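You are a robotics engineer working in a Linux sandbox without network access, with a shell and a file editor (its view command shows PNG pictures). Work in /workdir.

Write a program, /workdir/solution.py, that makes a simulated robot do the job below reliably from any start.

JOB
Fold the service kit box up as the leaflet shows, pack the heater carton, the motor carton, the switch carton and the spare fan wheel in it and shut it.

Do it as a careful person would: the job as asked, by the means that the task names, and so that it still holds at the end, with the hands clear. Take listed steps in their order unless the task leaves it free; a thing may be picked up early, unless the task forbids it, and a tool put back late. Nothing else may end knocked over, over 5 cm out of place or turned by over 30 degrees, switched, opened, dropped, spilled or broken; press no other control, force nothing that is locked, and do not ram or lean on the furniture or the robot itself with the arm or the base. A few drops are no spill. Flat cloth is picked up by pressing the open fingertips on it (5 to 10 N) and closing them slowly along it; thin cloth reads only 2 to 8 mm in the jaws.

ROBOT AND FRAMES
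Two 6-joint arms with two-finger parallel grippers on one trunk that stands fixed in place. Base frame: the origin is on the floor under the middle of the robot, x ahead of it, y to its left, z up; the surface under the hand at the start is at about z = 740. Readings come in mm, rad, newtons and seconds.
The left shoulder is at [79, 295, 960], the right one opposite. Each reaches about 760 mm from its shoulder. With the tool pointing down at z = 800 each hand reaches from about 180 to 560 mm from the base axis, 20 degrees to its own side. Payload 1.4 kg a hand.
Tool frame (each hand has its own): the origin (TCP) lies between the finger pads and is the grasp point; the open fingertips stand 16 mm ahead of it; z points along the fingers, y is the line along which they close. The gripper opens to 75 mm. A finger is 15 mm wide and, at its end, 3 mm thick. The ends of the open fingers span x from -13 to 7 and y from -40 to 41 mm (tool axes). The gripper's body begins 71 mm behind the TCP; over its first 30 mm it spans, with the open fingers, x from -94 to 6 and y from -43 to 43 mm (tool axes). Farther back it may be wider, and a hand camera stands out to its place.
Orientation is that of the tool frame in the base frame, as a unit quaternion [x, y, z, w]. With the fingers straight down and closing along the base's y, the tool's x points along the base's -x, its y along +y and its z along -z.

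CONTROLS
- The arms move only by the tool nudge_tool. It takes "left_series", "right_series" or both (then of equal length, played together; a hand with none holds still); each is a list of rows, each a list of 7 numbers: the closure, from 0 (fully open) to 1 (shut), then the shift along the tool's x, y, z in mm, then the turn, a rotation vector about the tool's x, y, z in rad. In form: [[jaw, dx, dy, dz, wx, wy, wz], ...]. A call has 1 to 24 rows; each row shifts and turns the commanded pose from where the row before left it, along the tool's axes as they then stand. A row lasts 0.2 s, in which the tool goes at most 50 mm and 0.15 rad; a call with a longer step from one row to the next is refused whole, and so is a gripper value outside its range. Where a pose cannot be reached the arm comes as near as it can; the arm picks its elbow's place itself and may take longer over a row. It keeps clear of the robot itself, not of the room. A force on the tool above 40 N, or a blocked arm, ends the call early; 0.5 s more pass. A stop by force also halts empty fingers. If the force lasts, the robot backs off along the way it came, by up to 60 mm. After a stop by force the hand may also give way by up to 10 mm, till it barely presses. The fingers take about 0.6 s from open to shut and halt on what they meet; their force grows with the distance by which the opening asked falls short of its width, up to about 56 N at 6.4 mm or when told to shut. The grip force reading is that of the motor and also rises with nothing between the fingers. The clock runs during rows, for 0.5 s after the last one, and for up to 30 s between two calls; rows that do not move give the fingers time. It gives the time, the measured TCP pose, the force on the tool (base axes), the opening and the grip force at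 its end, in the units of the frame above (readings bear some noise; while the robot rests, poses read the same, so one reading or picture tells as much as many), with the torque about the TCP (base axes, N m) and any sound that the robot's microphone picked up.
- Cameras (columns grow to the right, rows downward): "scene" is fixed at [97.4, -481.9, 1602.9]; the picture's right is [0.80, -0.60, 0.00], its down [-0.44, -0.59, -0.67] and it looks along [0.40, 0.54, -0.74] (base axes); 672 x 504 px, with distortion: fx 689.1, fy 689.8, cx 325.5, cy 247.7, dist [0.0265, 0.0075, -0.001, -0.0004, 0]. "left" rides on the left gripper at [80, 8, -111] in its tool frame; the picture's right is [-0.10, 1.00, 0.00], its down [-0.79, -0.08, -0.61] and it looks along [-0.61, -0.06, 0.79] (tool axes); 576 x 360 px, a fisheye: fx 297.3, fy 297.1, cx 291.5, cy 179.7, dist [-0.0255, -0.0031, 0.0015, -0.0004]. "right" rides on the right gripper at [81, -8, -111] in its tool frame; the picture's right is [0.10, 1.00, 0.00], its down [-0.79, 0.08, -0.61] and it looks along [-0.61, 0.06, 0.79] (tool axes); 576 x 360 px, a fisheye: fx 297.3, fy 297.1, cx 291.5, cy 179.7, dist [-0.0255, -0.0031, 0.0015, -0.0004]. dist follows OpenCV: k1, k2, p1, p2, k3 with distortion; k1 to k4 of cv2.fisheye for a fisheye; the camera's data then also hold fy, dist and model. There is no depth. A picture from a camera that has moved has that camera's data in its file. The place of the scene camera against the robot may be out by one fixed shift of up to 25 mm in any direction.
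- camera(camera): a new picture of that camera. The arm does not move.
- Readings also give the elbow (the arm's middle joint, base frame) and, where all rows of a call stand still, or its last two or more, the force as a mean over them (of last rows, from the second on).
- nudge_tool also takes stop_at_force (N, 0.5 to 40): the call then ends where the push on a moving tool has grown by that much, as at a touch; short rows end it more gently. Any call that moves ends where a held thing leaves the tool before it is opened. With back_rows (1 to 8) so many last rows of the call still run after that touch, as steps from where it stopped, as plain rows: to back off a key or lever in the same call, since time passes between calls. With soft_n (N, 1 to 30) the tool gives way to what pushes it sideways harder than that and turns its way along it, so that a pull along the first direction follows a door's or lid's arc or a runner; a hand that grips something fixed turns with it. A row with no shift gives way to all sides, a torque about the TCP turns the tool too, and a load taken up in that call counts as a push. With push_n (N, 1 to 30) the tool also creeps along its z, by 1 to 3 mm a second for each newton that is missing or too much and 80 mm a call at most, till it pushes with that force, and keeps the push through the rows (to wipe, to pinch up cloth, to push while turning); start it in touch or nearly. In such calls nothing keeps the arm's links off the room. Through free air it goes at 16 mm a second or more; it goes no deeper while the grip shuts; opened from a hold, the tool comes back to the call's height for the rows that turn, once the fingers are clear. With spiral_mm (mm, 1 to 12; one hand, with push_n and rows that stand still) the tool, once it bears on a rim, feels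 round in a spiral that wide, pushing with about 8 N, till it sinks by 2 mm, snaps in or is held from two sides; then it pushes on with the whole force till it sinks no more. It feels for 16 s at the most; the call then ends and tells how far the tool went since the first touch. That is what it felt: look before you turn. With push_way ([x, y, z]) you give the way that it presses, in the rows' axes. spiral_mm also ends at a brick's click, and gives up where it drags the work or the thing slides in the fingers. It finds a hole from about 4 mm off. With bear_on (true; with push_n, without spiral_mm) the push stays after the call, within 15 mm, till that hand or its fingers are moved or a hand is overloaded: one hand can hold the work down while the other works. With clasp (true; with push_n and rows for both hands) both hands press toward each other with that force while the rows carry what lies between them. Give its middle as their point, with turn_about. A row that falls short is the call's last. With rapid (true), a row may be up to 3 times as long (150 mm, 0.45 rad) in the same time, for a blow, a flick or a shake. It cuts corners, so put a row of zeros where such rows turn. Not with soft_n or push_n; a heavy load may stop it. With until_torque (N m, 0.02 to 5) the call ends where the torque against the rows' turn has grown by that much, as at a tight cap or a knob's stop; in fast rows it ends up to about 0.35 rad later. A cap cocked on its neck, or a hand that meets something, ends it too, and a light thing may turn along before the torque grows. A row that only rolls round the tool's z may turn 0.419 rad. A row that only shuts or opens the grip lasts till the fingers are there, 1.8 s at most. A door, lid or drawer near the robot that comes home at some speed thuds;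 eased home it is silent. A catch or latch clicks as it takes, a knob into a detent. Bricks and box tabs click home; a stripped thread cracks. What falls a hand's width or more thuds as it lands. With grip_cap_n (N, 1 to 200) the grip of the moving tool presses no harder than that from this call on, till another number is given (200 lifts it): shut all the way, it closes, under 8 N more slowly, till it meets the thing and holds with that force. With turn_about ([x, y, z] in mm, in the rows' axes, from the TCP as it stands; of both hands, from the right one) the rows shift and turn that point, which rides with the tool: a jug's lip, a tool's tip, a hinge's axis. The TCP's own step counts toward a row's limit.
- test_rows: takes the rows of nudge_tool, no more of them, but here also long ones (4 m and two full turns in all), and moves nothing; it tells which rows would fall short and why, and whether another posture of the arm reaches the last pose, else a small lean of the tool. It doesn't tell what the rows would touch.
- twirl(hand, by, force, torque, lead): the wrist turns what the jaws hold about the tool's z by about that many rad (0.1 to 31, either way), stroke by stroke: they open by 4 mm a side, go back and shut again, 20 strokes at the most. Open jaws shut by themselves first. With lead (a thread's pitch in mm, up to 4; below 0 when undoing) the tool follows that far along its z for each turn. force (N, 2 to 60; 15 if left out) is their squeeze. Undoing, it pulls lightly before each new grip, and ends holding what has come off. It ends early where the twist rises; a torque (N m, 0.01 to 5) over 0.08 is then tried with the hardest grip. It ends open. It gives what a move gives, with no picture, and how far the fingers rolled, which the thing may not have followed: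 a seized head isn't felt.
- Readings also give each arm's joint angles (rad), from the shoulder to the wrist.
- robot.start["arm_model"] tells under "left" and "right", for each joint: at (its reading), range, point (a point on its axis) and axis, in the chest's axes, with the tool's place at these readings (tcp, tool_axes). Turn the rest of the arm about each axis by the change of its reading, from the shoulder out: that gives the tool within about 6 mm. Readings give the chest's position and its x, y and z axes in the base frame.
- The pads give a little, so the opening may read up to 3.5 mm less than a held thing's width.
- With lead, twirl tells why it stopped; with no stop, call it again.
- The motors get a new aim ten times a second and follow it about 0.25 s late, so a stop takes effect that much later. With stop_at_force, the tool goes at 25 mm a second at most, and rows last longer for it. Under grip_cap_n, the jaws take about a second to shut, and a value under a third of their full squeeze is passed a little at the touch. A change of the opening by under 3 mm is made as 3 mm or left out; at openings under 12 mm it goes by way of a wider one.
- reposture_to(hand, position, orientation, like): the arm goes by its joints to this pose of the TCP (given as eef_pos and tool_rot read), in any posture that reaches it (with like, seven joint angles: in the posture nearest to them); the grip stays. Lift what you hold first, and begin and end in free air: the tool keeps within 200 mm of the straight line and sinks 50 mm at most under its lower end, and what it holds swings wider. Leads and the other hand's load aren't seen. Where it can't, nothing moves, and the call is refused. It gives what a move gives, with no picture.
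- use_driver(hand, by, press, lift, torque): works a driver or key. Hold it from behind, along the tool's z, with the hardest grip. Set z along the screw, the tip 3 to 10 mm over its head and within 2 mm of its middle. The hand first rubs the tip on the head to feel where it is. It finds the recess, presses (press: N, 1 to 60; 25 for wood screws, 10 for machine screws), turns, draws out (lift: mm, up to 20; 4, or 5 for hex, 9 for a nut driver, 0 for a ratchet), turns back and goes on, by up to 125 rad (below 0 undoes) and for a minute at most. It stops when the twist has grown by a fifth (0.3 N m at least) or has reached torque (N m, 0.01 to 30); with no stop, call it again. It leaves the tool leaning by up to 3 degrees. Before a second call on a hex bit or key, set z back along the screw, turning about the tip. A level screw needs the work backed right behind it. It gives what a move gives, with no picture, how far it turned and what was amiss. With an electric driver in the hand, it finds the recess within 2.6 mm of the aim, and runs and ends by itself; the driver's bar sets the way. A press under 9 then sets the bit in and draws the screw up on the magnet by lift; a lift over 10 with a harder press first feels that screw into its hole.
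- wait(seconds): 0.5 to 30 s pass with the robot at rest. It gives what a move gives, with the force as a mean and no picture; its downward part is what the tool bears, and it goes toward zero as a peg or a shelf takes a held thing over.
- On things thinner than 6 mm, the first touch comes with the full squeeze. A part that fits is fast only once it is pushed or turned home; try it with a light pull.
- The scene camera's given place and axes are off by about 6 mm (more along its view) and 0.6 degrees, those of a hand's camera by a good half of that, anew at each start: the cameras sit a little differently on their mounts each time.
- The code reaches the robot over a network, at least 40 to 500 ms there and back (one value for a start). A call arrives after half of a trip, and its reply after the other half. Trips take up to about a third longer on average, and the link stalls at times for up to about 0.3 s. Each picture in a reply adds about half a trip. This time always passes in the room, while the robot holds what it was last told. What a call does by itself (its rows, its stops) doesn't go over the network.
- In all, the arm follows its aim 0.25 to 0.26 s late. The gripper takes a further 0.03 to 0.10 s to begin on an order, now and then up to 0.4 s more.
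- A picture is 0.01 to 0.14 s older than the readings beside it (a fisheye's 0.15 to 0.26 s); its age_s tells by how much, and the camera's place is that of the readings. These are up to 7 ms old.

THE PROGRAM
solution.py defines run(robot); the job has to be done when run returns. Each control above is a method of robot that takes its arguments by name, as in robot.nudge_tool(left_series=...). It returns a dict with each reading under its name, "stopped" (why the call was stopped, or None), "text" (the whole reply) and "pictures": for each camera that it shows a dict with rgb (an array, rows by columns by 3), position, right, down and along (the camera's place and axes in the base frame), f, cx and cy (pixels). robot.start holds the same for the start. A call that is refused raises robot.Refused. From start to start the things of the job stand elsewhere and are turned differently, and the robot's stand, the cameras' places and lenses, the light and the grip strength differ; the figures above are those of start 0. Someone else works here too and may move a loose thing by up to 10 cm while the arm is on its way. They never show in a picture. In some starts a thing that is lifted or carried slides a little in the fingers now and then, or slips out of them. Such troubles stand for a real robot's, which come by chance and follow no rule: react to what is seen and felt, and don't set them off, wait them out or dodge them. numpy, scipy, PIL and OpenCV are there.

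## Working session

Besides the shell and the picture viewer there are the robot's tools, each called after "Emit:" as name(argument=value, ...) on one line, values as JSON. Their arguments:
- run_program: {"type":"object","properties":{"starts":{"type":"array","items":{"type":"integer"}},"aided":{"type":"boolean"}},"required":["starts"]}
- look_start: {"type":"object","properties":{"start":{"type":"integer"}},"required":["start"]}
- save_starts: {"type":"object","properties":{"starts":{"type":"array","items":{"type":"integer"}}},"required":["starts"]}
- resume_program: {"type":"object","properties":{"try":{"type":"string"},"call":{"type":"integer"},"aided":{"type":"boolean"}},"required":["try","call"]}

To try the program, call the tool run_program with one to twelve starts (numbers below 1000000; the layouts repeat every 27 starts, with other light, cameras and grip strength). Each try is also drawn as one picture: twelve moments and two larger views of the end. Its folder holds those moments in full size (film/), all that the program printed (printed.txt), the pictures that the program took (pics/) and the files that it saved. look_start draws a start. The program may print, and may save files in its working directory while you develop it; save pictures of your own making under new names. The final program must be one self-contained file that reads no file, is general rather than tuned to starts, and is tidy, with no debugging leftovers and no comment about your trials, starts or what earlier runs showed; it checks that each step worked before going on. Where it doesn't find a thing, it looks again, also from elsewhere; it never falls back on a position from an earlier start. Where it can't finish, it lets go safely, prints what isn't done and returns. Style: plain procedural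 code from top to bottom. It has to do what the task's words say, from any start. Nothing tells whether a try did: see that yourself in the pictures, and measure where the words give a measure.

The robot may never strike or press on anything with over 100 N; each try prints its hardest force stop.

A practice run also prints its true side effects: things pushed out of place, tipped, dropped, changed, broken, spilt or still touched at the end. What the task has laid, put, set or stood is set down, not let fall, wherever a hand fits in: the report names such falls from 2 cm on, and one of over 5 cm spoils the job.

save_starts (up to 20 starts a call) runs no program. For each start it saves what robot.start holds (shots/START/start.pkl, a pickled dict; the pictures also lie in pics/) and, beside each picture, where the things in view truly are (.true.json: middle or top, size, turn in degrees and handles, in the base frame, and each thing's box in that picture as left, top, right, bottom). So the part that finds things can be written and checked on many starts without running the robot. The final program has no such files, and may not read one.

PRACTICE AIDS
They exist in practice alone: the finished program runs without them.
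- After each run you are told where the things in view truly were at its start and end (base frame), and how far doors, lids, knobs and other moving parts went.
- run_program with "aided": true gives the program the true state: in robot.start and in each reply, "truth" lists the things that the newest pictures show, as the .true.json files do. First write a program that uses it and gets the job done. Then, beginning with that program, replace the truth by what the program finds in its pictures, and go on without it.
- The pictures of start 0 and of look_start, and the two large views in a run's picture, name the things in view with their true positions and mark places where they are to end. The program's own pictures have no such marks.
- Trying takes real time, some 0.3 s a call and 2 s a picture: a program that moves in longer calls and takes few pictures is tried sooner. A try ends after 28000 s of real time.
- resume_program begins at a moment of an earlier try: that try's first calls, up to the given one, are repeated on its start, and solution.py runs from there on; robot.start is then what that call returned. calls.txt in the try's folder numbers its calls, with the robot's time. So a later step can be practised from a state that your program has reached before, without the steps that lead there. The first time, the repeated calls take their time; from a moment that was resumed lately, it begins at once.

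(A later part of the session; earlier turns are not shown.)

```bash
cd /workdir; ls; wc -l src/*; cat dev/mk.sh; cat dev/h.py
```

```text
dev
pics
runs
shots
solution.py
src
start0
v
  185 src/a_base.py
  106 src/b_box.py
  265 src/c_motion.py
  523 src/d_vision.py
  506 src/e_fold.py
  316 src/f_pack.py
   95 src/g_run.py
 1996 total
#!/bin/bash
# mk.sh "SEE=0;UNTIL=99;HALT=0;FILM=()" [RUN[_start] call] [exp.py]
cd /workdir; cat src/[a-g]_*.py > solution.py; [ "$1" = final ] && exit
echo "SEE=0;UNTIL=99;HALT=0;FILM=();STATE=None;$1" >> solution.py
if [ -n "$2" ]; then python3 - $2 $3 >> solution.py <<'P'
import sys,glob,base64
r=sys.argv[1].split('_'); d=glob.glob(f'runs/{int(r[0]):03d}_start'+(r[1] if r[1:] else '*'))[0]; print('STATE=',repr(base64.b64encode(open(f'{d}/state_c{sys.argv[2]}.pkl','rb').read()).decode()))
P
fi
cat dev/h.py $4 >> solution.py; python3 -c "import solution"


# ================================================================ development harness
import pickle, sys, time
H = SimpleNamespace(n=0, truth={}, off=np.zeros(2), shown={}, bx='', data=[], views=[], step=0)
def log(*a): print(*a, file=H.log); H.log.flush()
def I(v): return ','.join(str(int(round(x))) for x in v)
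def tname(n):
    e = {'near': 'right' if S.mirror > 0 else 'left', 'far': 'left' if S.mirror > 0 else 'right'}
    w = n.split()
    if w[0] in e: return e[w[0]] + ' ' + ' '.join(w[1:]).replace('wing', 'lid wing')
    return {'front': 'front wall', 'top': 'wall top', 'inner': 'inner wall', 'back': 'back wall', 'lid': 'lid', 'flap': 'lid flap', 'floor': '?'}[n]
def sn(n): return ''.join(w[0] for w in n.split()).upper() if ' ' in n else n
def tangles(): return {n: H.truth[tname(n)]['now'] for n in PANELS if tname(n) in H.truth}
def tpose():
    b = H.truth.get('service kit box')
    return b and np.array([*(b['centre'][:2] + H.off), wrap(b['yaw'] + 90)])
def tpart(n):
    t = H.truth.get(n)
    return t and np.array([*(t['centre'][:2] + H.off), t['foot_top_z'][0], t['yaw']])
def keep(r):
    if r.get('truth') is not None:
        H.fresh = {t['name'].replace('service kit box ', ''): t for t in r['truth']}; H.truth.update(H.fresh)
def where():
    f = sys._getframe(2); out = []
    while f:
        n = f.f_code.co_name
        if n not in ('move', 'go', 'follow', 'trace', 'creep', '<genexpr>', 'set_jaws', 'call', '<lambda>', 'insist', 'fold_to', 'attempt', 'work_on_box', 'logged', 'run', '<module>', 'h_call', 'h_see_box', 'h_see_part') and f.f_code.co_filename == __file__: out.append(f'{n}:{f.f_lineno}' if not out else n)
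        f = f.f_back
    return '<'.join(out[:2])
_call = call
def h_call(control, **kw):
    r = _call(control, **kw); H.n += 1; keep(r)
    if control == 'test_rows':
        if 'fall short' in r['text']: log('   no:', r['text'][:110].replace('\n', ' '))
    elif control == 'wait': pass
    elif control != 'camera':
        hs = ''
        for h in HANDS:
            if h + '_series' in kw:
                a = actual(h); ax = box_frame()[1]
                hs += f" {h[0]}:{I(to_box(a).p)} e{I((a.p - S.aim[h].p) @ ax)} F{I(r[h + '_force'] @ ax)} o{opening(h):.0f} g{r[h + '_finger_force']:.0f}"
        ex = [l for l in r['text'].split('\n') if not l.startswith(('time_s', 'left_', 'right_', 'chest', 'left joints allow', 'right joints allow', 'stopped in row', 'stops so far'))]
        ch = ''
        if H.aided:
            T = tangles(); ch = ' '.join(f'{sn(n)}={v:.0f}' for n, v in T.items() if abs(v - H.shown.get(n, 0)) > 1.5); H.shown.update({n: v for n, v in T.items() if abs(v - H.shown.get(n, 0)) > 1.5})
        log(f"#{H.n} {where()}{hs} | {ch}" + (f" STOP {r['stopped'][:150]}" if r['stopped'] else '') + ''.join(' >> ' + l[:150] for l in ex))
        if FILM and any(w in where() for w in FILM): r2 = _call('camera', camera='scene'); H.n += 1; keep(r2)
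    else: H.views.append((H.n, r['pictures'][kw['camera']]))
    return r
call = h_call
def pack_views(views): return [(v.hand, v.q, v.n, v.lens, v.jpg) for v in views]
_snap = snap
def snap(hand):
    v = _snap(hand); v.n = H.n; v.jpg = cv2.imencode('.png', H.views.pop()[1]['rgb'])[1]; return v
def record(kind, views, **more):
    H.data.append(dict(kind=kind, n=H.n, where=where(), views=pack_views(views), state={k: ({h: tuple(m) for h, m in S.mount.items()} if k == 'mount' else pickle.loads(pickle.dumps(getattr(S, k, None)))) for k in ('pose', 'angles', 'mirror', 'errors', 'mount', 'parts', 'carried', 'latched')},
                       tpose=tpose() if H.aided else None, tangles=tangles() if H.aided else None, tparts={n: tpart(n) for n in PARTS} if H.aided else None, **more))
    with open('data.pkl', 'ab') as f: pickle.dump(H.data.pop(), f)
_see_box = see_box
def h_see_box(views, unsure=()):
    record('box', views, unsure=list(unsure)); old = dict(S.angles); t0 = time.process_time()
    if SEE or not H.aided: _see_box(views, unsure)
    msg = ''
    if H.aided:
        T = tangles(); tp = tpose()
        if SEE:
            d = np.r_[S.pose[:2] - tp[:2], wrap(S.pose[2] - tp[2])]; bad = ' '.join(f'{sn(n)}={S.angles[n]:.0f}/{v:.0f}' for n, v in T.items() if abs(S.angles[n] - v) > 5)
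            msg = f' err {np.round(d, 1).tolist()} {bad}' + (' BAD' if abs(d).max() > 4 or any(abs(S.angles[n] - v) > 10 for n, v in T.items()) else '')
        if SEE < 2: S.pose = tp; S.angles.update(T)
    log(f"   SEE#{H.n} {where()} {I(S.pose)}", ' '.join(f'{sn(n)}={v:.0f}' for n, v in S.angles.items() if abs(v - old[n]) > 3 or n in unsure and len(unsure) < 6) + msg)
see_box = h_see_box
_see_part = see_part
def h_see_part(name, views):
    record('part', views, name=name); ok = None; msg = ''
    if SEE or not H.aided: ok = _see_part(name, views)
    if H.aided and tpart(name) is not None:
        t = tpart(name)
        if ok and SEE: msg = f'err {np.round(np.r_[S.parts[name][:3] - t[:3], wrap(S.parts[name][3] - t[3], 180)], 1).tolist()}'
        elif SEE: msg = 'BAD'
        if SEE < 2: S.parts[name] = t; ok = True
    log('   PART', name, ok and I(S.parts[name]), ok and I(to_box(Aim(S.parts[name][:3], np.eye(3))).p), msg)
    return ok
see_part = h_see_part
_calibrate = calibrate
def calibrate():
    log('   blank', I(S.pose)); _calibrate()
    if H.aided: H.off = np.zeros(2); H.off = (S.pose - tpose())[:2]
    log('   CAL', np.round(S.pose, 1), 'off', np.round(H.off, 1), H.aided and tpose()[2], *[f'{I(np.degrees(S.errors[h][:6]) * 10)}/{I(S.errors[h][6:])}' for h in HANDS])
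_fit_blank = fit_blank
def fit_blank(view, poses):
    record('blank', [view], poses=poses); f = _fit_blank(view, poses); log('   fit', view.hand, round(f[0]), I(f[2])); return f
_choose, _with_hold = choose, with_hold
def describe(o): return f'{o.hand} {o.score:.2f} ' + ' '.join(str(x) for x in (o.shape if isinstance(o.shape, tuple) else ()) if not isinstance(x, (np.ndarray, tuple))) + f' z{I(100 * to_box(o.aims[1]).R[:, 2])} x{I(100 * to_box(o.aims[1]).R[:, 0])}'
def choose(options, skip=0):
    o = _choose(options, skip); log('   OPT', where(), describe(o), len(options)); return o
def with_hold(options, spots, skip=0):
    o = _with_hold(options, spots, skip); log('   OPT', where(), describe(o), len(options), 'hold', I(to_box(S.aim[other(o.hand)]).p[:2])); return o
_insist = insist
def insist(task, done, act, tries=4, anyway=False):
    def logged(k):
        dump(f'c{H.n}'); log(f'=== {task} try {k} (call {H.n}, step {H.step})')
        try: act(k)
        except Trouble as t:
            log('   TROUBLE', t)
            if HALT: raise RuntimeError('halt')
            raise
    _insist(task, done, logged, tries, anyway)
def dump(name):
    d = {k: v for k, v in vars(S).items() if k not in ('robot', 'reply', 'first_views')}
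    d = {k: ({h: tuple(a) for h, a in v.items()} if k in ('aim', 'mount') else v) for k, v in d.items()}
    pickle.dump((d, H.n, H.off, H.step, H.truth, pack_views(getattr(S, 'first_views', []))), open(f'state_{name}.pkl', 'wb'))
def unpack_view(hand, q, n, lens, png):
    v = as_view(hand, q, dict(zip(('f', 'fy', 'cx', 'cy', 'dist'), lens), rgb=cv2.imdecode(png, 1))); v.n, v.jpg = n, png; return v
_print = print
def run(robot):
    H.log = open('log.txt', 'w'); H.aided = robot.start.get('truth') is not None; keep(robot.start)
    if STATE:
        import base64
        d, H.n, H.off, H.step, H.truth, fv = pickle.loads(base64.b64decode(STATE)); vars(S).update(d); S.robot, S.reply = robot, robot.start; S.place = d.get('place'); S.sightings = d.get('sightings', [1]); S.sizes = d.get('sizes') or {n: p.size for n, p in PARTS.items()}
        S.aim = {h: Aim(*a) for h, a in S.aim.items()}; S.mount = {h: Aim(*a) for h, a in S.mount.items()}; S.first_views = [unpack_view(*v) for v in fv]
    else: begin(robot)
    try:
        if 'experiment' in globals(): return experiment()
        for H.step in range(H.step, min(UNTIL, len(STEPS))):
            dump(f'c{H.n}'); log(f'##### step {H.step} {STEPS[H.step][0]} (call {H.n}) t={S.reply["time_s"]:.0f}')
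            STEPS[H.step][1]()
        H.step += 1; dump(f'c{H.n}'); log('##### END', H.n, f't={S.reply["time_s"]:.0f}')
        if UNTIL > 10: call('wait', seconds=20); review(['back', 'lid'])
    except (Trouble, GiveUp, RuntimeError) as e: log('##### FAILED', repr(e)); call('camera', camera='scene')
    except Exception:
        import traceback; log(traceback.format_exc()[-1200:])
```

```bash
cd /workdir; cat src/a_base.py src/b_box.py
```

```text
"""Fold the service kit box, pack the four parts into it and shut it.

Lengths are in mm, forces in N and angles in degrees (joint angles in rad). The hand cameras do all the seeing.
The box frame has its origin under the middle of the floor panel, y toward the lid, z up and x toward the robot;
where the lid points to the robot's left it is a mirrored frame, so that one set of moves serves both ways round.
"""
import itertools
import re
from collections import namedtuple
from types import SimpleNamespace

import cv2
import numpy as np
from scipy.ndimage import gaussian_filter, map_coordinates
from scipy.optimize import least_squares
from scipy.spatial.distance import cdist
from scipy.spatial.transform import Rotation

HANDS = ('left', 'right')
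SIDE = {'left': 1, 'right': -1}
EX, EY, UP = np.eye(3)
TABLE = 740.
S = SimpleNamespace()  # what is known about the robot, the box and the parts


class Trouble(Exception):
    """A step went wrong and may be tried again."""


class GiveUp(Exception):
    """A step cannot be finished."""


# ---------------------------------------------------------------- geometry

def unit(v):
    return np.asarray(v, float) / np.linalg.norm(v)


def cross(a, b):
    return np.array([a[1] * b[2] - a[2] * b[1], a[2] * b[0] - a[0] * b[2], a[0] * b[1] - a[1] * b[0]])


def rotation(vector):
    return cv2.Rodrigues(np.asarray(vector, float))[0]


def turn(axis, degrees):
    return rotation(np.radians(degrees) * axis)


def turn_vector(R):
    return Rotation.from_matrix(R).as_rotvec()


def frame(z, x):
    z = unit(z)
    x = unit(x - z * (x @ z))
    return np.array([x, cross(z, x), z]).T


def sin(degrees):
    return np.sin(np.radians(degrees))


def cos(degrees):
    return np.cos(np.radians(degrees))


def wrap(degrees, period=360):
    return (degrees + period / 2) % period - period / 2


def outside(points, outline):
    """Distance of plane points from a convex, counter-clockwise outline; 0 within it."""
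    edges = np.roll(outline, -1, 0) - outline
    offsets = points[:, None] - outline
    along = np.clip((offsets * edges).sum(2) / (edges * edges).sum(1), 0, 1)
    beyond = (offsets[..., 0] * edges[:, 1] > offsets[..., 1] * edges[:, 0]).any(1)
    return beyond * np.linalg.norm(offsets - along[..., None] * edges, axis=2).min(1)


# ---------------------------------------------------------------- the arms

LOW = np.array([-2.58, -1.536, 0.035, -1.536, -1.536, -2.059])
HIGH = np.array([2.58, 2.059, 3.054, 1.536, 1.536, 2.059])
STIFFNESS = np.array([80., 80, 80, 10, 10, 10])  # N m per rad
UPPER_ARM, FOREARM, WRIST, ELBOW_OFFSET = 264., 252.3, 74., 0.2402
TIP = 16.  # poses are those of the point between the fingertips, this far ahead of the TCP
WRIST_TO_TIP = np.array([44.4, 0, 182.2])


def shoulder(hand):
    return np.array([60., 300. * SIDE[hand], 960.])


def inverse(hand, p, R):
    """Joint angles for a pose, and how much farther the arm could stretch."""
    wrist = p - R @ WRIST_TO_TIP - shoulder(hand)
    yaw = np.arctan2(wrist[1], wrist[0])
    out = np.array([np.cos(yaw), np.sin(yaw), 0])
    across, z = cross(UP, out), R[:, 2]
    pitch = np.arctan2(z @ out, z[2]) % (2 * np.pi)
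    link = np.sin(pitch) * out + np.cos(pitch) * UP
    x = cross(across, link)
    span = wrist - WRIST * link - 20 * out
    length = np.linalg.norm(span)
    bend = np.arccos(np.clip((length ** 2 - UPPER_ARM ** 2 - FOREARM ** 2) / (2 * UPPER_ARM * FOREARM), -1, 1))
    lift = np.arctan2(span @ out, span[2]) - np.arctan2(FOREARM * np.sin(bend), UPPER_ARM + FOREARM * np.cos(bend))
    elbow = bend + ELBOW_OFFSET
    roll = np.arctan2(R[:, 0] @ cross(z, x), R[:, 0] @ x)
    q = np.array([-yaw, lift, elbow, pitch - lift - elbow, np.arcsin(np.clip(z @ across, -1, 1)), -roll])
    return q, UPPER_ARM + FOREARM - length


def forward(hand, q):
    """Pose of the fingertips, and the axis and place of each joint."""
    out = np.array([np.cos(q[0]), -np.sin(q[0]), 0])
    across = cross(UP, out)
    links = [np.sin(a) * out + np.cos(a) * UP for a in (q[1], q[1] + q[2] - ELBOW_OFFSET, q[1] + q[2] + q[3])]
    places = np.cumsum([shoulder(hand), 20 * out, UPPER_ARM * links[0], FOREARM * links[1], WRIST * links[2], 0 * UP], 0)
    swivel = cross(across, links[2])
    z = links[2] * np.cos(q[4]) + across * np.sin(q[4])
    x = swivel * np.cos(q[5]) - cross(z, swivel) * np.sin(q[5])
    R = np.array([x, cross(z, x), z]).T
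    return places[5] + R @ WRIST_TO_TIP, R, np.array([-UP, across, across, across, -swivel, -z]), places


def sag(q):
    """How far the links give under the arm's own weight beyond what the motors read, joint by joint."""
    upper, fore, hand = np.sin([q[1], q[1] + q[2] - ELBOW_OFFSET, q[1] + q[2] + q[3]])
    return np.array([0, .018 * (upper + .6 * fore + .18 * hand) - .029, .01, .014 * hand, 0, 0])


def finger_points(step):
    """Surface of one finger in tool axes, with its pad at y = 0 and its back toward +y."""
    depths = [0, 8, 16, 26, 36, 46, 56, 66, 80]
    points = []
    for depth in np.arange(0, 80.1, step):
        thickness = np.interp(depth, depths, [2.8, 4.2, 5.6, 7.5, 11.5, 16, 20, 24, 24])
        edge = -np.interp(depth, depths, [5, 13, 19, 25, 31, 38, 45, 54, 70])
        points += [(5, thickness, -depth), (edge / 2, thickness, -depth), (edge, .7 * thickness, -depth)]
    return np.array(points)


def hand_model():
    """Points on the hand; the fourth column is the share of the opening by which a point moves."""
    finger = finger_points(10)
    points = [(x, side * y * back, z, side / 2) for x, y, z in finger for side in (1, -1) for back in (0, 1)]
    points += [(x, y, z, 0) for x in np.linspace(-94, 6, 6) for y in np.linspace(-46, 46, 6) for z in (-87, -117)]
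    points += [(36 * cos(a) - 44, 36 * sin(a), -z, 0) for z in (136, 161, 186, 211) for a in range(0, 360, 36)]
    points += [(x, 0, -141, 0) for x in (10, 30, 50)]
    points += [(x, y, z, 0) for x in (68, 88, 108) for y in (-26, 0, 26) for z in (-157, -137, -117)]
    return np.array(points)


HAND = hand_model()
SHUT_FINGERS = np.vstack([finger_points(2)[:99] * [1, side, 1] for side in (1, -1)])
# Balls round the forearm (0), the two wrist links (1, 2) and the hand (3): link, centre, radius.
BALLS = np.array([
    (0, 0, 0, -200, 30), (0, 0, 0, -144, 30), (0, 0, 0, -80, 26), (1, 0, 0, -67, 49), (1, -75, -8, -16, 26),
    (1, -85, -13, 19, 13), (1, -85, 19, -15, 15), (1, -81, 13, 14, 17), (1, -50, 0, -2, 32), (2, -2, 0, 4, 36),
    (2, 0, 0, 60, 22), (3, -95, -52, -79, 12), (3, -95, 54, -82, 12), (3, -50, -50, -81, 9), (3, -50, 57, -71, 11),
    (3, -7, -64, -81, 7), (3, -3, 65, -81, 7), (3, -50, 0, -54, 12), (3, -8, 0, -26, 12), (3, 4, 0, -8, 15),
    (3, 93, 0, -143, 10), (3, 87, 0, -120, 7), (3, 35, 0, -133, 9)])


def hand_points(p, R, width):
    return p + (HAND[:, :3] + np.outer(HAND[:, 3], width * EY)) @ R.T


def arm_balls(hand, p, R):
    _, _, axes, places = forward(hand, inverse(hand, p, R)[0])
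    across, swivel = axes[1], -axes[4]
    links = [frame(places[3] - places[2], cross(across, places[3] - places[2])),
             frame(places[4] - places[3], swivel), frame(R[:, 2], swivel), R]
    link = BALLS[:, 0]
    centres = np.array([places[3], places[4], places[4], p])[link]
    return np.c_[centres + np.einsum('kij,kj->ki', np.array(links)[link], BALLS[:, 1:4]), BALLS[:, 4]]


def apart(balls, others):
    return (cdist(balls[:, :3], others[:, :3]) - balls[:, 3, None] - others[:, 3]).min()


# ---------------------------------------------------------------- the box and the parts

Panel = namedtuple('Panel', 'parent hinge out length outline')
CARD = 3.
ENDS = {'near': 1, 'far': -1}


def blank_model():
    """The panels as they lie in the flat blank; each one folds up about its hinge."""
    panels = {}

    def add(name, parent, hinge, out, corners):
        outline = cv2.convexHull(np.float32(corners))[:, 0].astype(float)
        length = ((outline - hinge) @ out[:2]).max()
        panels[name] = Panel(parent, np.array([*hinge, CARD / 2]), out, length, outline)

    for name, parent, start, end, widths in (
            ('floor', None, -69, 69, (86.5, 86.5)), ('front', 'floor', -69, -118, (87.5, 87.5)),
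            ('top', 'front', -118, -125, (82.5, 82.5)), ('inner', 'top', -125, -170, (82, 80)),
            ('back', 'floor', 69, 118, (85.5, 85.5)), ('lid', 'back', 118, 246, (82, 82)),
            ('flap', 'lid', 246, 286, (77, 65.5))):
        corners = [(sign * x, y) for x, y in zip(widths, (start, end)) for sign in (1, -1)]
        add(name, parent, (0, start), EY * np.sign(end - start), corners)
    for end, sign in ENDS.items():
        for name, parent, hinge, out, corners in (
                ('side', 'floor', (86.5, 0), EX, [(86.5, -65.5), (135, -65.5), (135, 65.5), (86.5, 65.5)]),
                ('front ear', end + ' side', (106.5, -65.5), -EY,
                 [(89, -124), (123, -124), (133.5, -103), (133.5, -65.5), (89, -65.5)]),
                ('back ear', end + ' side', (106.5, 65.5), EY,
                 [(89, 65.5), (133.5, 65.5), (133.5, 101), (123, 122), (89, 122)]),
                ('wing', 'lid', (82, 196), EX,
                 [(82, 124), (91, 127), (101, 135), (112, 150), (122, 169), (122, 224), (82, 239)])):
            add(f'{end} {name}', parent, np.multiply(hinge, (sign, 1)), out * (sign, 1, 1),
                np.multiply(corners, (sign, 1)))
    return panels


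PANELS = blank_model()
SIDES, FRONT_EARS, BACK_EARS, WINGS = ([f'{end} {name}' for end in ENDS]
                                       for name in ('side', 'front ear', 'back ear', 'wing'))
LOCKED = {'front': 89, 'top': 86, 'inner': 94, **dict.fromkeys(SIDES + FRONT_EARS, 90)}  # by the front wall's tabs
# In the order of packing: size, place in the box (x, y, turn), and colour by log(red/green) and log(green/blue).
Part = namedtuple('Part', 'size place colour')
WHEEL = 'spare fan wheel'
PARTS = {'heater carton': Part((100, 34, 26), (-20, 32, 0), lambda warm, yellow: (warm - yellow / 2 > .2) & (yellow > .08)),
         'motor carton': Part((58, 32, 26), (-40, -20, 0), lambda warm, yellow: (warm < -.1) & (yellow < -.12)),
         'switch carton': Part((48, 28, 22), (56, 12, 90), lambda warm, yellow: (warm > .15) & (yellow < -.12)),
         WHEEL: Part((42, 42, 16), (16, -20, 0), lambda warm, yellow: (abs(warm - .05) < .15) & (abs(yellow - .1) < .2))}


def hinge_axis(name):
    return cross(PANELS[name].out, UP)


def folded(angles):
    """Rotation and shift that take each panel from the flat blank to its place at these hinge angles."""
    places = {'floor': (np.eye(3), np.zeros(3))}
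    for name, panel in PANELS.items():
        if panel.parent:
            axes, shift = places[panel.parent]
            R = turn(hinge_axis(name), angles[name])
            places[name] = axes @ R, shift + axes @ (panel.hinge - R @ panel.hinge)
    return places


def bent(changes):
    return {**S.angles, **changes}


def box_frame(pose=None):
    """Origin and axes of the box frame; a pose is x, y and the heading of the lid."""
    x, y, heading = S.pose if pose is None else pose
    return np.array([x, y, TABLE]), turn(UP, heading - 90) * (S.mirror, 1, 1)


def card_gap(points, ignore=()):
    origin, axes = box_frame()
    points = (points - origin) @ axes
    gap = 40.
    for name, (R, shift) in folded(S.angles).items():
        near = (points - shift) @ R - UP * CARD / 2
        near = near[abs(near[:, 2]) < gap]
        if name not in ignore and len(near):
            gap = min(gap, np.hypot(outside(near[:, :2], PANELS[name].outline), near[:, 2]).min() - CARD / 2)
    return gap


def part_points(name, pose):
    """Points all over a part; its pose is x, y, the height of its foot and its heading."""
    size = np.array(S.sizes[name])
    grid = np.array(list(itertools.product(*(np.linspace(-1, 1, length // 15 + 2) for length in size))))
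    if name == WHEEL:
        grid[:, :2] /= np.maximum(1, np.hypot(*grid[:, :2].T))[:, None]
    return (grid + UP) * size / 2 @ turn(UP, pose[3]).T + pose[:3]


def part_gap(points, ignore=()):
    gap = 40.
    for name, pose in S.parts.items():
        if name not in ignore:
            half = np.array(S.sizes[name]) / 2
            beyond = abs((points - pose[:3]) @ turn(UP, pose[3]) - UP * half[2]) - half
            gap = min(gap, np.linalg.norm(np.maximum(beyond, 0), axis=1).min())
    return gap
```

```bash
cd /workdir; cat src/c_motion.py src/g_run.py
```

```text
# ---------------------------------------------------------------- moving

# A pose of the fingertips with an opening (None keeps it) and a force that the hand is to exert at a point.
Aim = namedtuple('Aim', 'p R width force at', defaults=(None, None, None))
Option = namedtuple('Option', 'score hand aims shape')


def other(hand):
    return HANDS[hand == 'left']


def call(control, **arguments):
    try:
        reply = getattr(S.robot, control)(**arguments)
    except S.robot.Refused as refusal:
        raise Trouble(f'{control} was refused: {refusal}')
    if control not in ('camera', 'test_rows'):
        S.reply = reply
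        S.clicked |= 'click' in reply['text']
    return reply


def reading(hand):
    R = Rotation.from_quat(S.reply[hand + '_tool_rot']).as_matrix()
    return S.reply[hand + '_eef_pos'] + TIP * R[:, 2], R


def opening(hand):
    return S.reply[hand + '_opening']


def corrected(hand, q, errors=None):
    """Where the hand truly is at these joint readings, given the errors of the joints and of the shoulder's place."""
    errors = S.errors[hand] if errors is None else errors
    p, R = forward(hand, q + errors[:6] + sag(q))[:2]
    return Aim(p + errors[6:], R)


def actual(hand):
    return corrected(hand, inverse(hand, *reading(hand))[0])


def joints(hand, aim):
    q = inverse(hand, aim.p - S.errors[hand][6:], aim.R)[0] - S.errors[hand][:6]
    return q - sag(q)


def command(hand, aim):
    """The pose to ask for: the soft joints have to be led beyond the aim to exert its force."""
    q = joints(hand, aim)
    if aim.force is not None:
        axes, places = forward(hand, q + S.errors[hand][:6])[2:]
        lever = (aim.p if aim.at is None else aim.at) - S.errors[hand][6:] - places
        q = q + np.cross(axes, lever / 1000) @ aim.force / STIFFNESS
    return forward(hand, q)[:2]


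def in_box(p, R, width=None, force=None, at=None, pose=None):
    origin, axes = box_frame(pose)
    return Aim(origin + axes @ p, axes @ R * (1, S.mirror, 1), width,
               None if force is None else axes @ force, None if at is None else origin + axes @ at)


def to_box(aim):
    origin, axes = box_frame()
    return Aim((aim.p - origin) @ axes, axes.T @ aim.R * (1, S.mirror, 1), aim.width,
               None if aim.force is None else aim.force @ axes)


def clear_of(aim, up=0, back=0, width=None):
    """An aim without its force, raised and drawn back along the fingers."""
    return Aim(aim.p + UP * up - back * aim.R[:, 2], aim.R, aim.width if width is None else width)


def row(start, end, jaw):
    (p, R), (p_end, R_end) = start, end
    shift = p_end - TIP * R_end[:, 2] - p + TIP * R[:, 2]
    return [float(value) for value in (jaw, *(shift @ R), *turn_vector(R.T @ R_end))]


def move(paths, step=25, spin=.12, again=2, **options):
    """Lead the hands together through their aims, by at most `step` mm and `spin` rad a row."""
    poses = {hand: [S.sent[hand]] for hand in paths}
    jaws = {hand: [S.jaws[hand]] for hand in paths}
    heading_for = []
    for index in range(max(map(len, paths.values()))):
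        legs, count = {}, 1
        for hand, aims in paths.items():
            S.aim[hand] = aim = aims[min(index, len(aims) - 1)]
            (p, R), (p_end, R_end), jaw = poses[hand][-1], command(hand, aim), jaws[hand][-1]
            jaw_end = jaw if aim.width is None else np.clip(1 - aim.width / 75, 0, 1)
            legs[hand] = p, R, jaw, p_end - p, turn_vector(R.T @ R_end), jaw_end - jaw
            count = max(count, np.linalg.norm(p_end - p) / step, np.linalg.norm(legs[hand][4]) / spin)
        for share in np.linspace(0, 1, int(np.ceil(count)) + 1)[1:]:
            heading_for.append(index)
            for hand, (p, R, jaw, shift, twist, closing) in legs.items():
                poses[hand].append((p + shift * share, R @ rotation(twist * share)))
                jaws[hand].append(np.clip(jaw + closing * share, 0, 1))
    rows = {hand: list(map(row, poses[hand], poses[hand][1:], jaws[hand][1:])) for hand in paths}
    for first in range(0, len(heading_for), 24):
        reply = call('nudge_tool', **{hand + '_series': rows[hand][first:first + 24] for hand in paths}, **options)
        ended = re.search(r'(?:stopped in|as the arm can:) row (\d+)', reply['stopped'] or reply['text'])
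        last = min(len(heading_for), first + (int(ended[1]) if ended else 24))
        for hand in paths:
            S.sent[hand], S.jaws[hand] = poses[hand][last], jaws[hand][last]
        rest = {hand: aims[min(heading_for[last - 1], len(aims) - 1):] for hand, aims in paths.items()}
        if reply['stopped']:
            S.sent = {hand: reading(hand) for hand in HANDS}
            if again and not S.carried and 'left the tool' in reply['stopped']:
                return move({hand: [S.aim[hand]] * 2 for hand in HANDS}, step, spin, again - 1, **options)
            S.aim = {hand: actual(hand)._replace(width=opening(hand)) for hand in HANDS}
            raise Trouble(reply['stopped'])
        if 'out of reach' in reply['text']:
            for hand in paths:
                if f'{hand} hand out of reach' in reply['text']:
                    S.sent[hand], S.aim[hand] = reading(hand), actual(hand)._replace(width=opening(hand))
                    rest[hand] = [eased(hand, aim, .16 - .05 * again) for aim in rest[hand]]
            if again:
                return move(rest, step, spin, again - 1, **options)
            raise Trouble('a pose was out of reach')


def go(hand, aims, **options):
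    move({hand: aims}, **options)


def follow(hand, aims, lead=0, gain=.8, **options):
    """Go through the aims with a lead that makes up for the arm's lag; gives the lead for what follows."""
    go(hand, [aim._replace(p=aim.p + lead) for aim in aims], **options)
    lead = lead + gain * (aims[-1].p - actual(hand).p)
    return lead * min(1, 35 / np.linalg.norm(lead))


def trace(hand, aims, lead=0, **options):
    for aim in aims:
        lead = follow(hand, [aim], lead, **options)
    return lead


def set_jaws(hand, width, rows=3, **options):
    go(hand, [S.aim[hand]._replace(width=width)] * rows, **options)


def freedom(hand, aim):
    """How freely the arm takes an aim, in rad or in units of 100 mm; below zero it cannot."""
    sent = command(hand, aim)
    margins = [(hand_points(aim.p, aim.R, aim.width or 0)[HAND[:, 2] < -61, 2].min() - TABLE) / 100,
               inverse(hand, aim.p - S.errors[hand][6:], aim.R)[1] / 100]
    if aim.force is not None:
        margins += [1.25 - np.linalg.norm(sent[0] - aim.p) / 100,
                    3 * (.36 - np.linalg.norm(turn_vector(sent[1] @ aim.R.T)))]
    for p, R in [sent] + [aim[:2]] * (aim.force is not None):
        q, stretch = inverse(hand, p, R)
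        points = hand_points(p, R, 40)
        trunk = np.interp(points[:, 2], [850, 930], [178, 150]) - 25 * (HAND[:, 0] > 55)
        margins += [(q - LOW).min(), (HIGH - q).min(), stretch / 100, (points[:, 0] - trunk).min() / 150,
                    (forward(hand, q)[3][3:, 0].min() - 165) / 200]
    return min(margins)


def eased(hand, aim, margin):
    """The aim, tilted about the fingertips as little as it takes to give the arm that much freedom."""
    tilted = (aim._replace(R=turn(sign * axis, angle) @ aim.R)
              for angle in range(0, 25, 3) for axis in np.eye(3) for sign in (1, -1))
    return max(tilted, key=lambda pose: min(margin, freedom(hand, pose)))


def ranked(candidates, ignore=(), depth=0, gap=None):
    """Options, best first, from (hand, aims, penalty, shape). The hand has to clear the parts, and with `gap`
    also the card from `depth` behind the fingertips on, but for what `ignore` names."""
    options = []
    for hand, aims, penalty, shape in candidates:
        least = .3
        for aim in aims:
            least = min(least, freedom(hand, aim)) if least > 0 else least
        if least > 0:
            options.append(Option(least - penalty, hand, aims, shape))

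    def fits(option):
        points = np.array([hand_points(aim.p, aim.R, aim.width or 0) for aim in option.aims])
        return part_gap(points.reshape(-1, 3), ignore) > 3 and (
            gap is None or card_gap(points[:, HAND[:, 2] <= -depth].reshape(-1, 3), ignore) > gap)

    return list(itertools.islice(filter(fits, sorted(options, key=lambda option: -option.score)), 250))


def passable(*options):
    """Ask the robot whether it can play these options one after the other."""
    rows, last = {hand: [] for hand in HANDS}, dict(S.sent)
    for _, hand, aims, _ in options:
        start, end = joints(hand, S.aim[hand]), joints(hand, aims[0])
        for aim in [corrected(hand, start + (end - start) * share) for share in (.33, .66)] + list(aims):
            rows[hand].append(row(last[hand], command(hand, aim), .5))
            rows[other(hand)].append([.5] + [0.] * 6)
            last[hand] = command(hand, aim)
    return 'fall short' not in call('test_rows', **{hand + '_series': rows[hand] for hand in HANDS})['text']


def choose(options, skip=0):
    """The best option that the robot can play; `skip` passes over those that have been tried."""
    playable = list(itertools.islice(filter(passable, options[:20]), skip + 1))
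    if not playable:
        raise Trouble('no arm gets there')
    return playable[-1]


def arm_gap(hand, aim):
    return apart(arm_balls(hand, aim.p, aim.R), arm_balls(other(hand), *actual(other(hand))[:2]))


def room(hand, aim):
    """Clearance of a hand, and of what it carries, from the card, the parts, the table and the other arm."""
    points = hand_points(aim.p, aim.R, aim.width)
    if S.carried and S.carried[0] == hand:
        points = np.vstack([points, aim.p + S.carried[1] @ aim.R.T])
    return min(card_gap(points), part_gap(points), points[:, 2].min() - TABLE, arm_gap(hand, aim) - 10,
               20 + 200 * freedom(hand, aim))


def travel(hand, aim, step=40):
    """Swing through free air to an aim, by a higher way if the direct one is not clear."""
    def raised(pose, height):
        return np.clip(joints(hand, clear_of(pose, height)), LOW + .1, HIGH - .1)

    start = S.aim[hand]
    width = 75 * (1 - S.jaws[hand]) if aim.width is None else aim.width
    routes = [[]] + [[raised(start, height), raised(aim, height)] for height in (40, 90, 150)]
    routes += [[raised(start, height), joints(hand, home(hand)), raised(aim, height)] for height in (60, 130)]
    wanted = min(22, room(hand, clear_of(start, width=width)), room(hand, clear_of(aim, width=width))) - 3
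    paths = []
    for route in routes:
        route = [joints(hand, start)] + route + [joints(hand, aim)]
        path = [corrected(hand, q)._replace(width=width) for a, b in zip(route, route[1:])
                for q in np.linspace(a, b, int(abs(b - a).max() / .1) + 2)[1:]]
        paths.append((min(room(hand, pose) for pose in path), path))
        if paths[-1][0] >= wanted:
            break
    go(hand, max(paths, key=lambda entry: entry[0])[1], step=step, spin=.145)


def home(hand):
    """Beside the box and well above it, with the camera on it."""
    return Aim(np.array([330., 280 * SIDE[hand], 945]), turn(EX, -35 * SIDE[hand]) @ frame(-UP, -EX), 75)


def settle(hand):
    """Name the commanded pose outright, as the relative steps add up small errors."""
    p, R = S.sent[hand]
    call('reposture_to', hand=hand, position=(p - TIP * R[:, 2]).tolist(),
         orientation=Rotation.from_matrix(R).as_quat().tolist())


def go_home(hand):
    if np.linalg.norm(S.aim[hand].p - home(hand).p) > 1:
        travel(hand, home(hand)._replace(width=None))
        set_jaws(hand, 75, grip_cap_n=200)
        settle(hand)


def pointing(hand, p, lean, side=0, roll=0):
    """Fingers down at p, leaning away from the shoulder and to the side, and rolled."""
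    out = unit((p - shoulder(hand)) * (1, 1, 0))
    return frame(out * np.tan(np.radians(lean)) + cross(UP, out) * np.tan(np.radians(side)) - UP, turn(UP, roll) @ -out)


# ---------------------------------------------------------------- the job

def begin(robot):
    S.robot, S.reply, S.carried, S.clicked, S.latched = robot, robot.start, None, False, False
    S.errors, S.sightings = {hand: np.zeros(9) for hand in HANDS}, []
    S.sent = {hand: reading(hand) for hand in HANDS}
    S.aim = {hand: actual(hand)._replace(width=75) for hand in HANDS}
    S.jaws = dict.fromkeys(HANDS, 0.)
    S.mount = {hand: given_mount(hand) for hand in HANDS}
    S.pose, S.place, S.mirror, S.angles = np.array([450., 0, -90]), None, 1, dict.fromkeys(PANELS, 0.)
    S.parts, S.sizes = {}, {name: part.size for name, part in PARTS.items()}


def raise_side(name, tried):
    ratchet(choose(scoop_options(name, (0, -35, 35), HANDS), tried), 60)


def raise_inner_wall(name, tried):
    ratchet(choose(scoop_options(name, (0, -15, 15), HANDS, (42, 36)), tried), 24)


def raise_lid_panel(name, tried):
    offsets = (0, -35, 35) if name == 'flap' else (0, 14)
    ratchet(with_hold(scoop_options(name, offsets, [S.lid_hand]), TRAY_SPOTS, tried), 58)


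def raise_first_side():
    """The first side is the handle by which the blank is brought to the working place."""
    scores = [max([-1] + [option.score for option in scoop_options(name, (0, -35, 35), HANDS)]) for name in SIDES]
    fold_to(SIDES[np.argmax(scores)], 52, raise_side)
    work_at(FOLDING, 15)
    insist('measure the blank at the working place', lambda: S.sightings[1:], lambda _: calibrate(), 3)


def fold_sides():
    fold_to('inner', 17, raise_inner_wall)  # later the ears would be in the gripper's way
    for name in SIDES:
        fold_to(name, 52, raise_side)
    for name in SIDES:
        fold_to(name, 69, crease_side, wanted=90)


def fold_ears():
    for name in BACK_EARS + FRONT_EARS:
        fold_to(name, 70, fold_ear)
    for name in SIDES:
        fold_to(name, 68, nudge_side, wanted=74)


def fold_front_wall():
    work_on_box('lock the front wall', lambda: S.latched, roll_front_wall)
    for name in BACK_EARS:
        fold_to(name, 83, lambda name, tried: fold_ear(name, tried, 172), wanted=88)


def fold_back_wall():
    work_at(TIPPING, 15)
    work_on_box('fold the back wall', lambda: S.angles['back'] > 20, crease_back_wall)
    work_on_box('lay the lid flat', lambda: S.angles['back'] < 9, flatten_lid)


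def fold_wings_and_flap():
    for name, place in zip(WINGS, (TIPPING, SHUTTING)):
        work_at(place, 15)
        fold_to(name, 52, raise_lid_panel)
        fold_to(name, 90, iron_wing)
    fold_to('flap', 52, raise_lid_panel)


def pack_parts():
    for name in PARTS:
        handle(f'pack the {name}', name, in_tray, pack)


def shut_box():
    centre_box(SHUTTING, 25)
    insist('shut the lid', is_shut, shut_lid, 5)


STEPS = (('find the blank and the parts', survey), ('clear the table round the blank', clear_table),
         ('raise the first side', raise_first_side), ('fold the sides', fold_sides), ('fold the ears', fold_ears),
         ('fold the front wall', fold_front_wall), ('fold the back wall', fold_back_wall),
         ('fold the wings and the flap', fold_wings_and_flap), ('pack the parts', pack_parts), ('shut the box', shut_box))


def run(robot):
    begin(robot)
    for index, (_, step) in enumerate(STEPS):
        try:
            step()
        except (Trouble, GiveUp) as reason:
            back_off()
            print(f'Stopped ({reason}). Not done: ' + ', '.join(task for task, _ in STEPS[index:]) + '.')
            return
    print('The box is folded, packed and shut.')
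```

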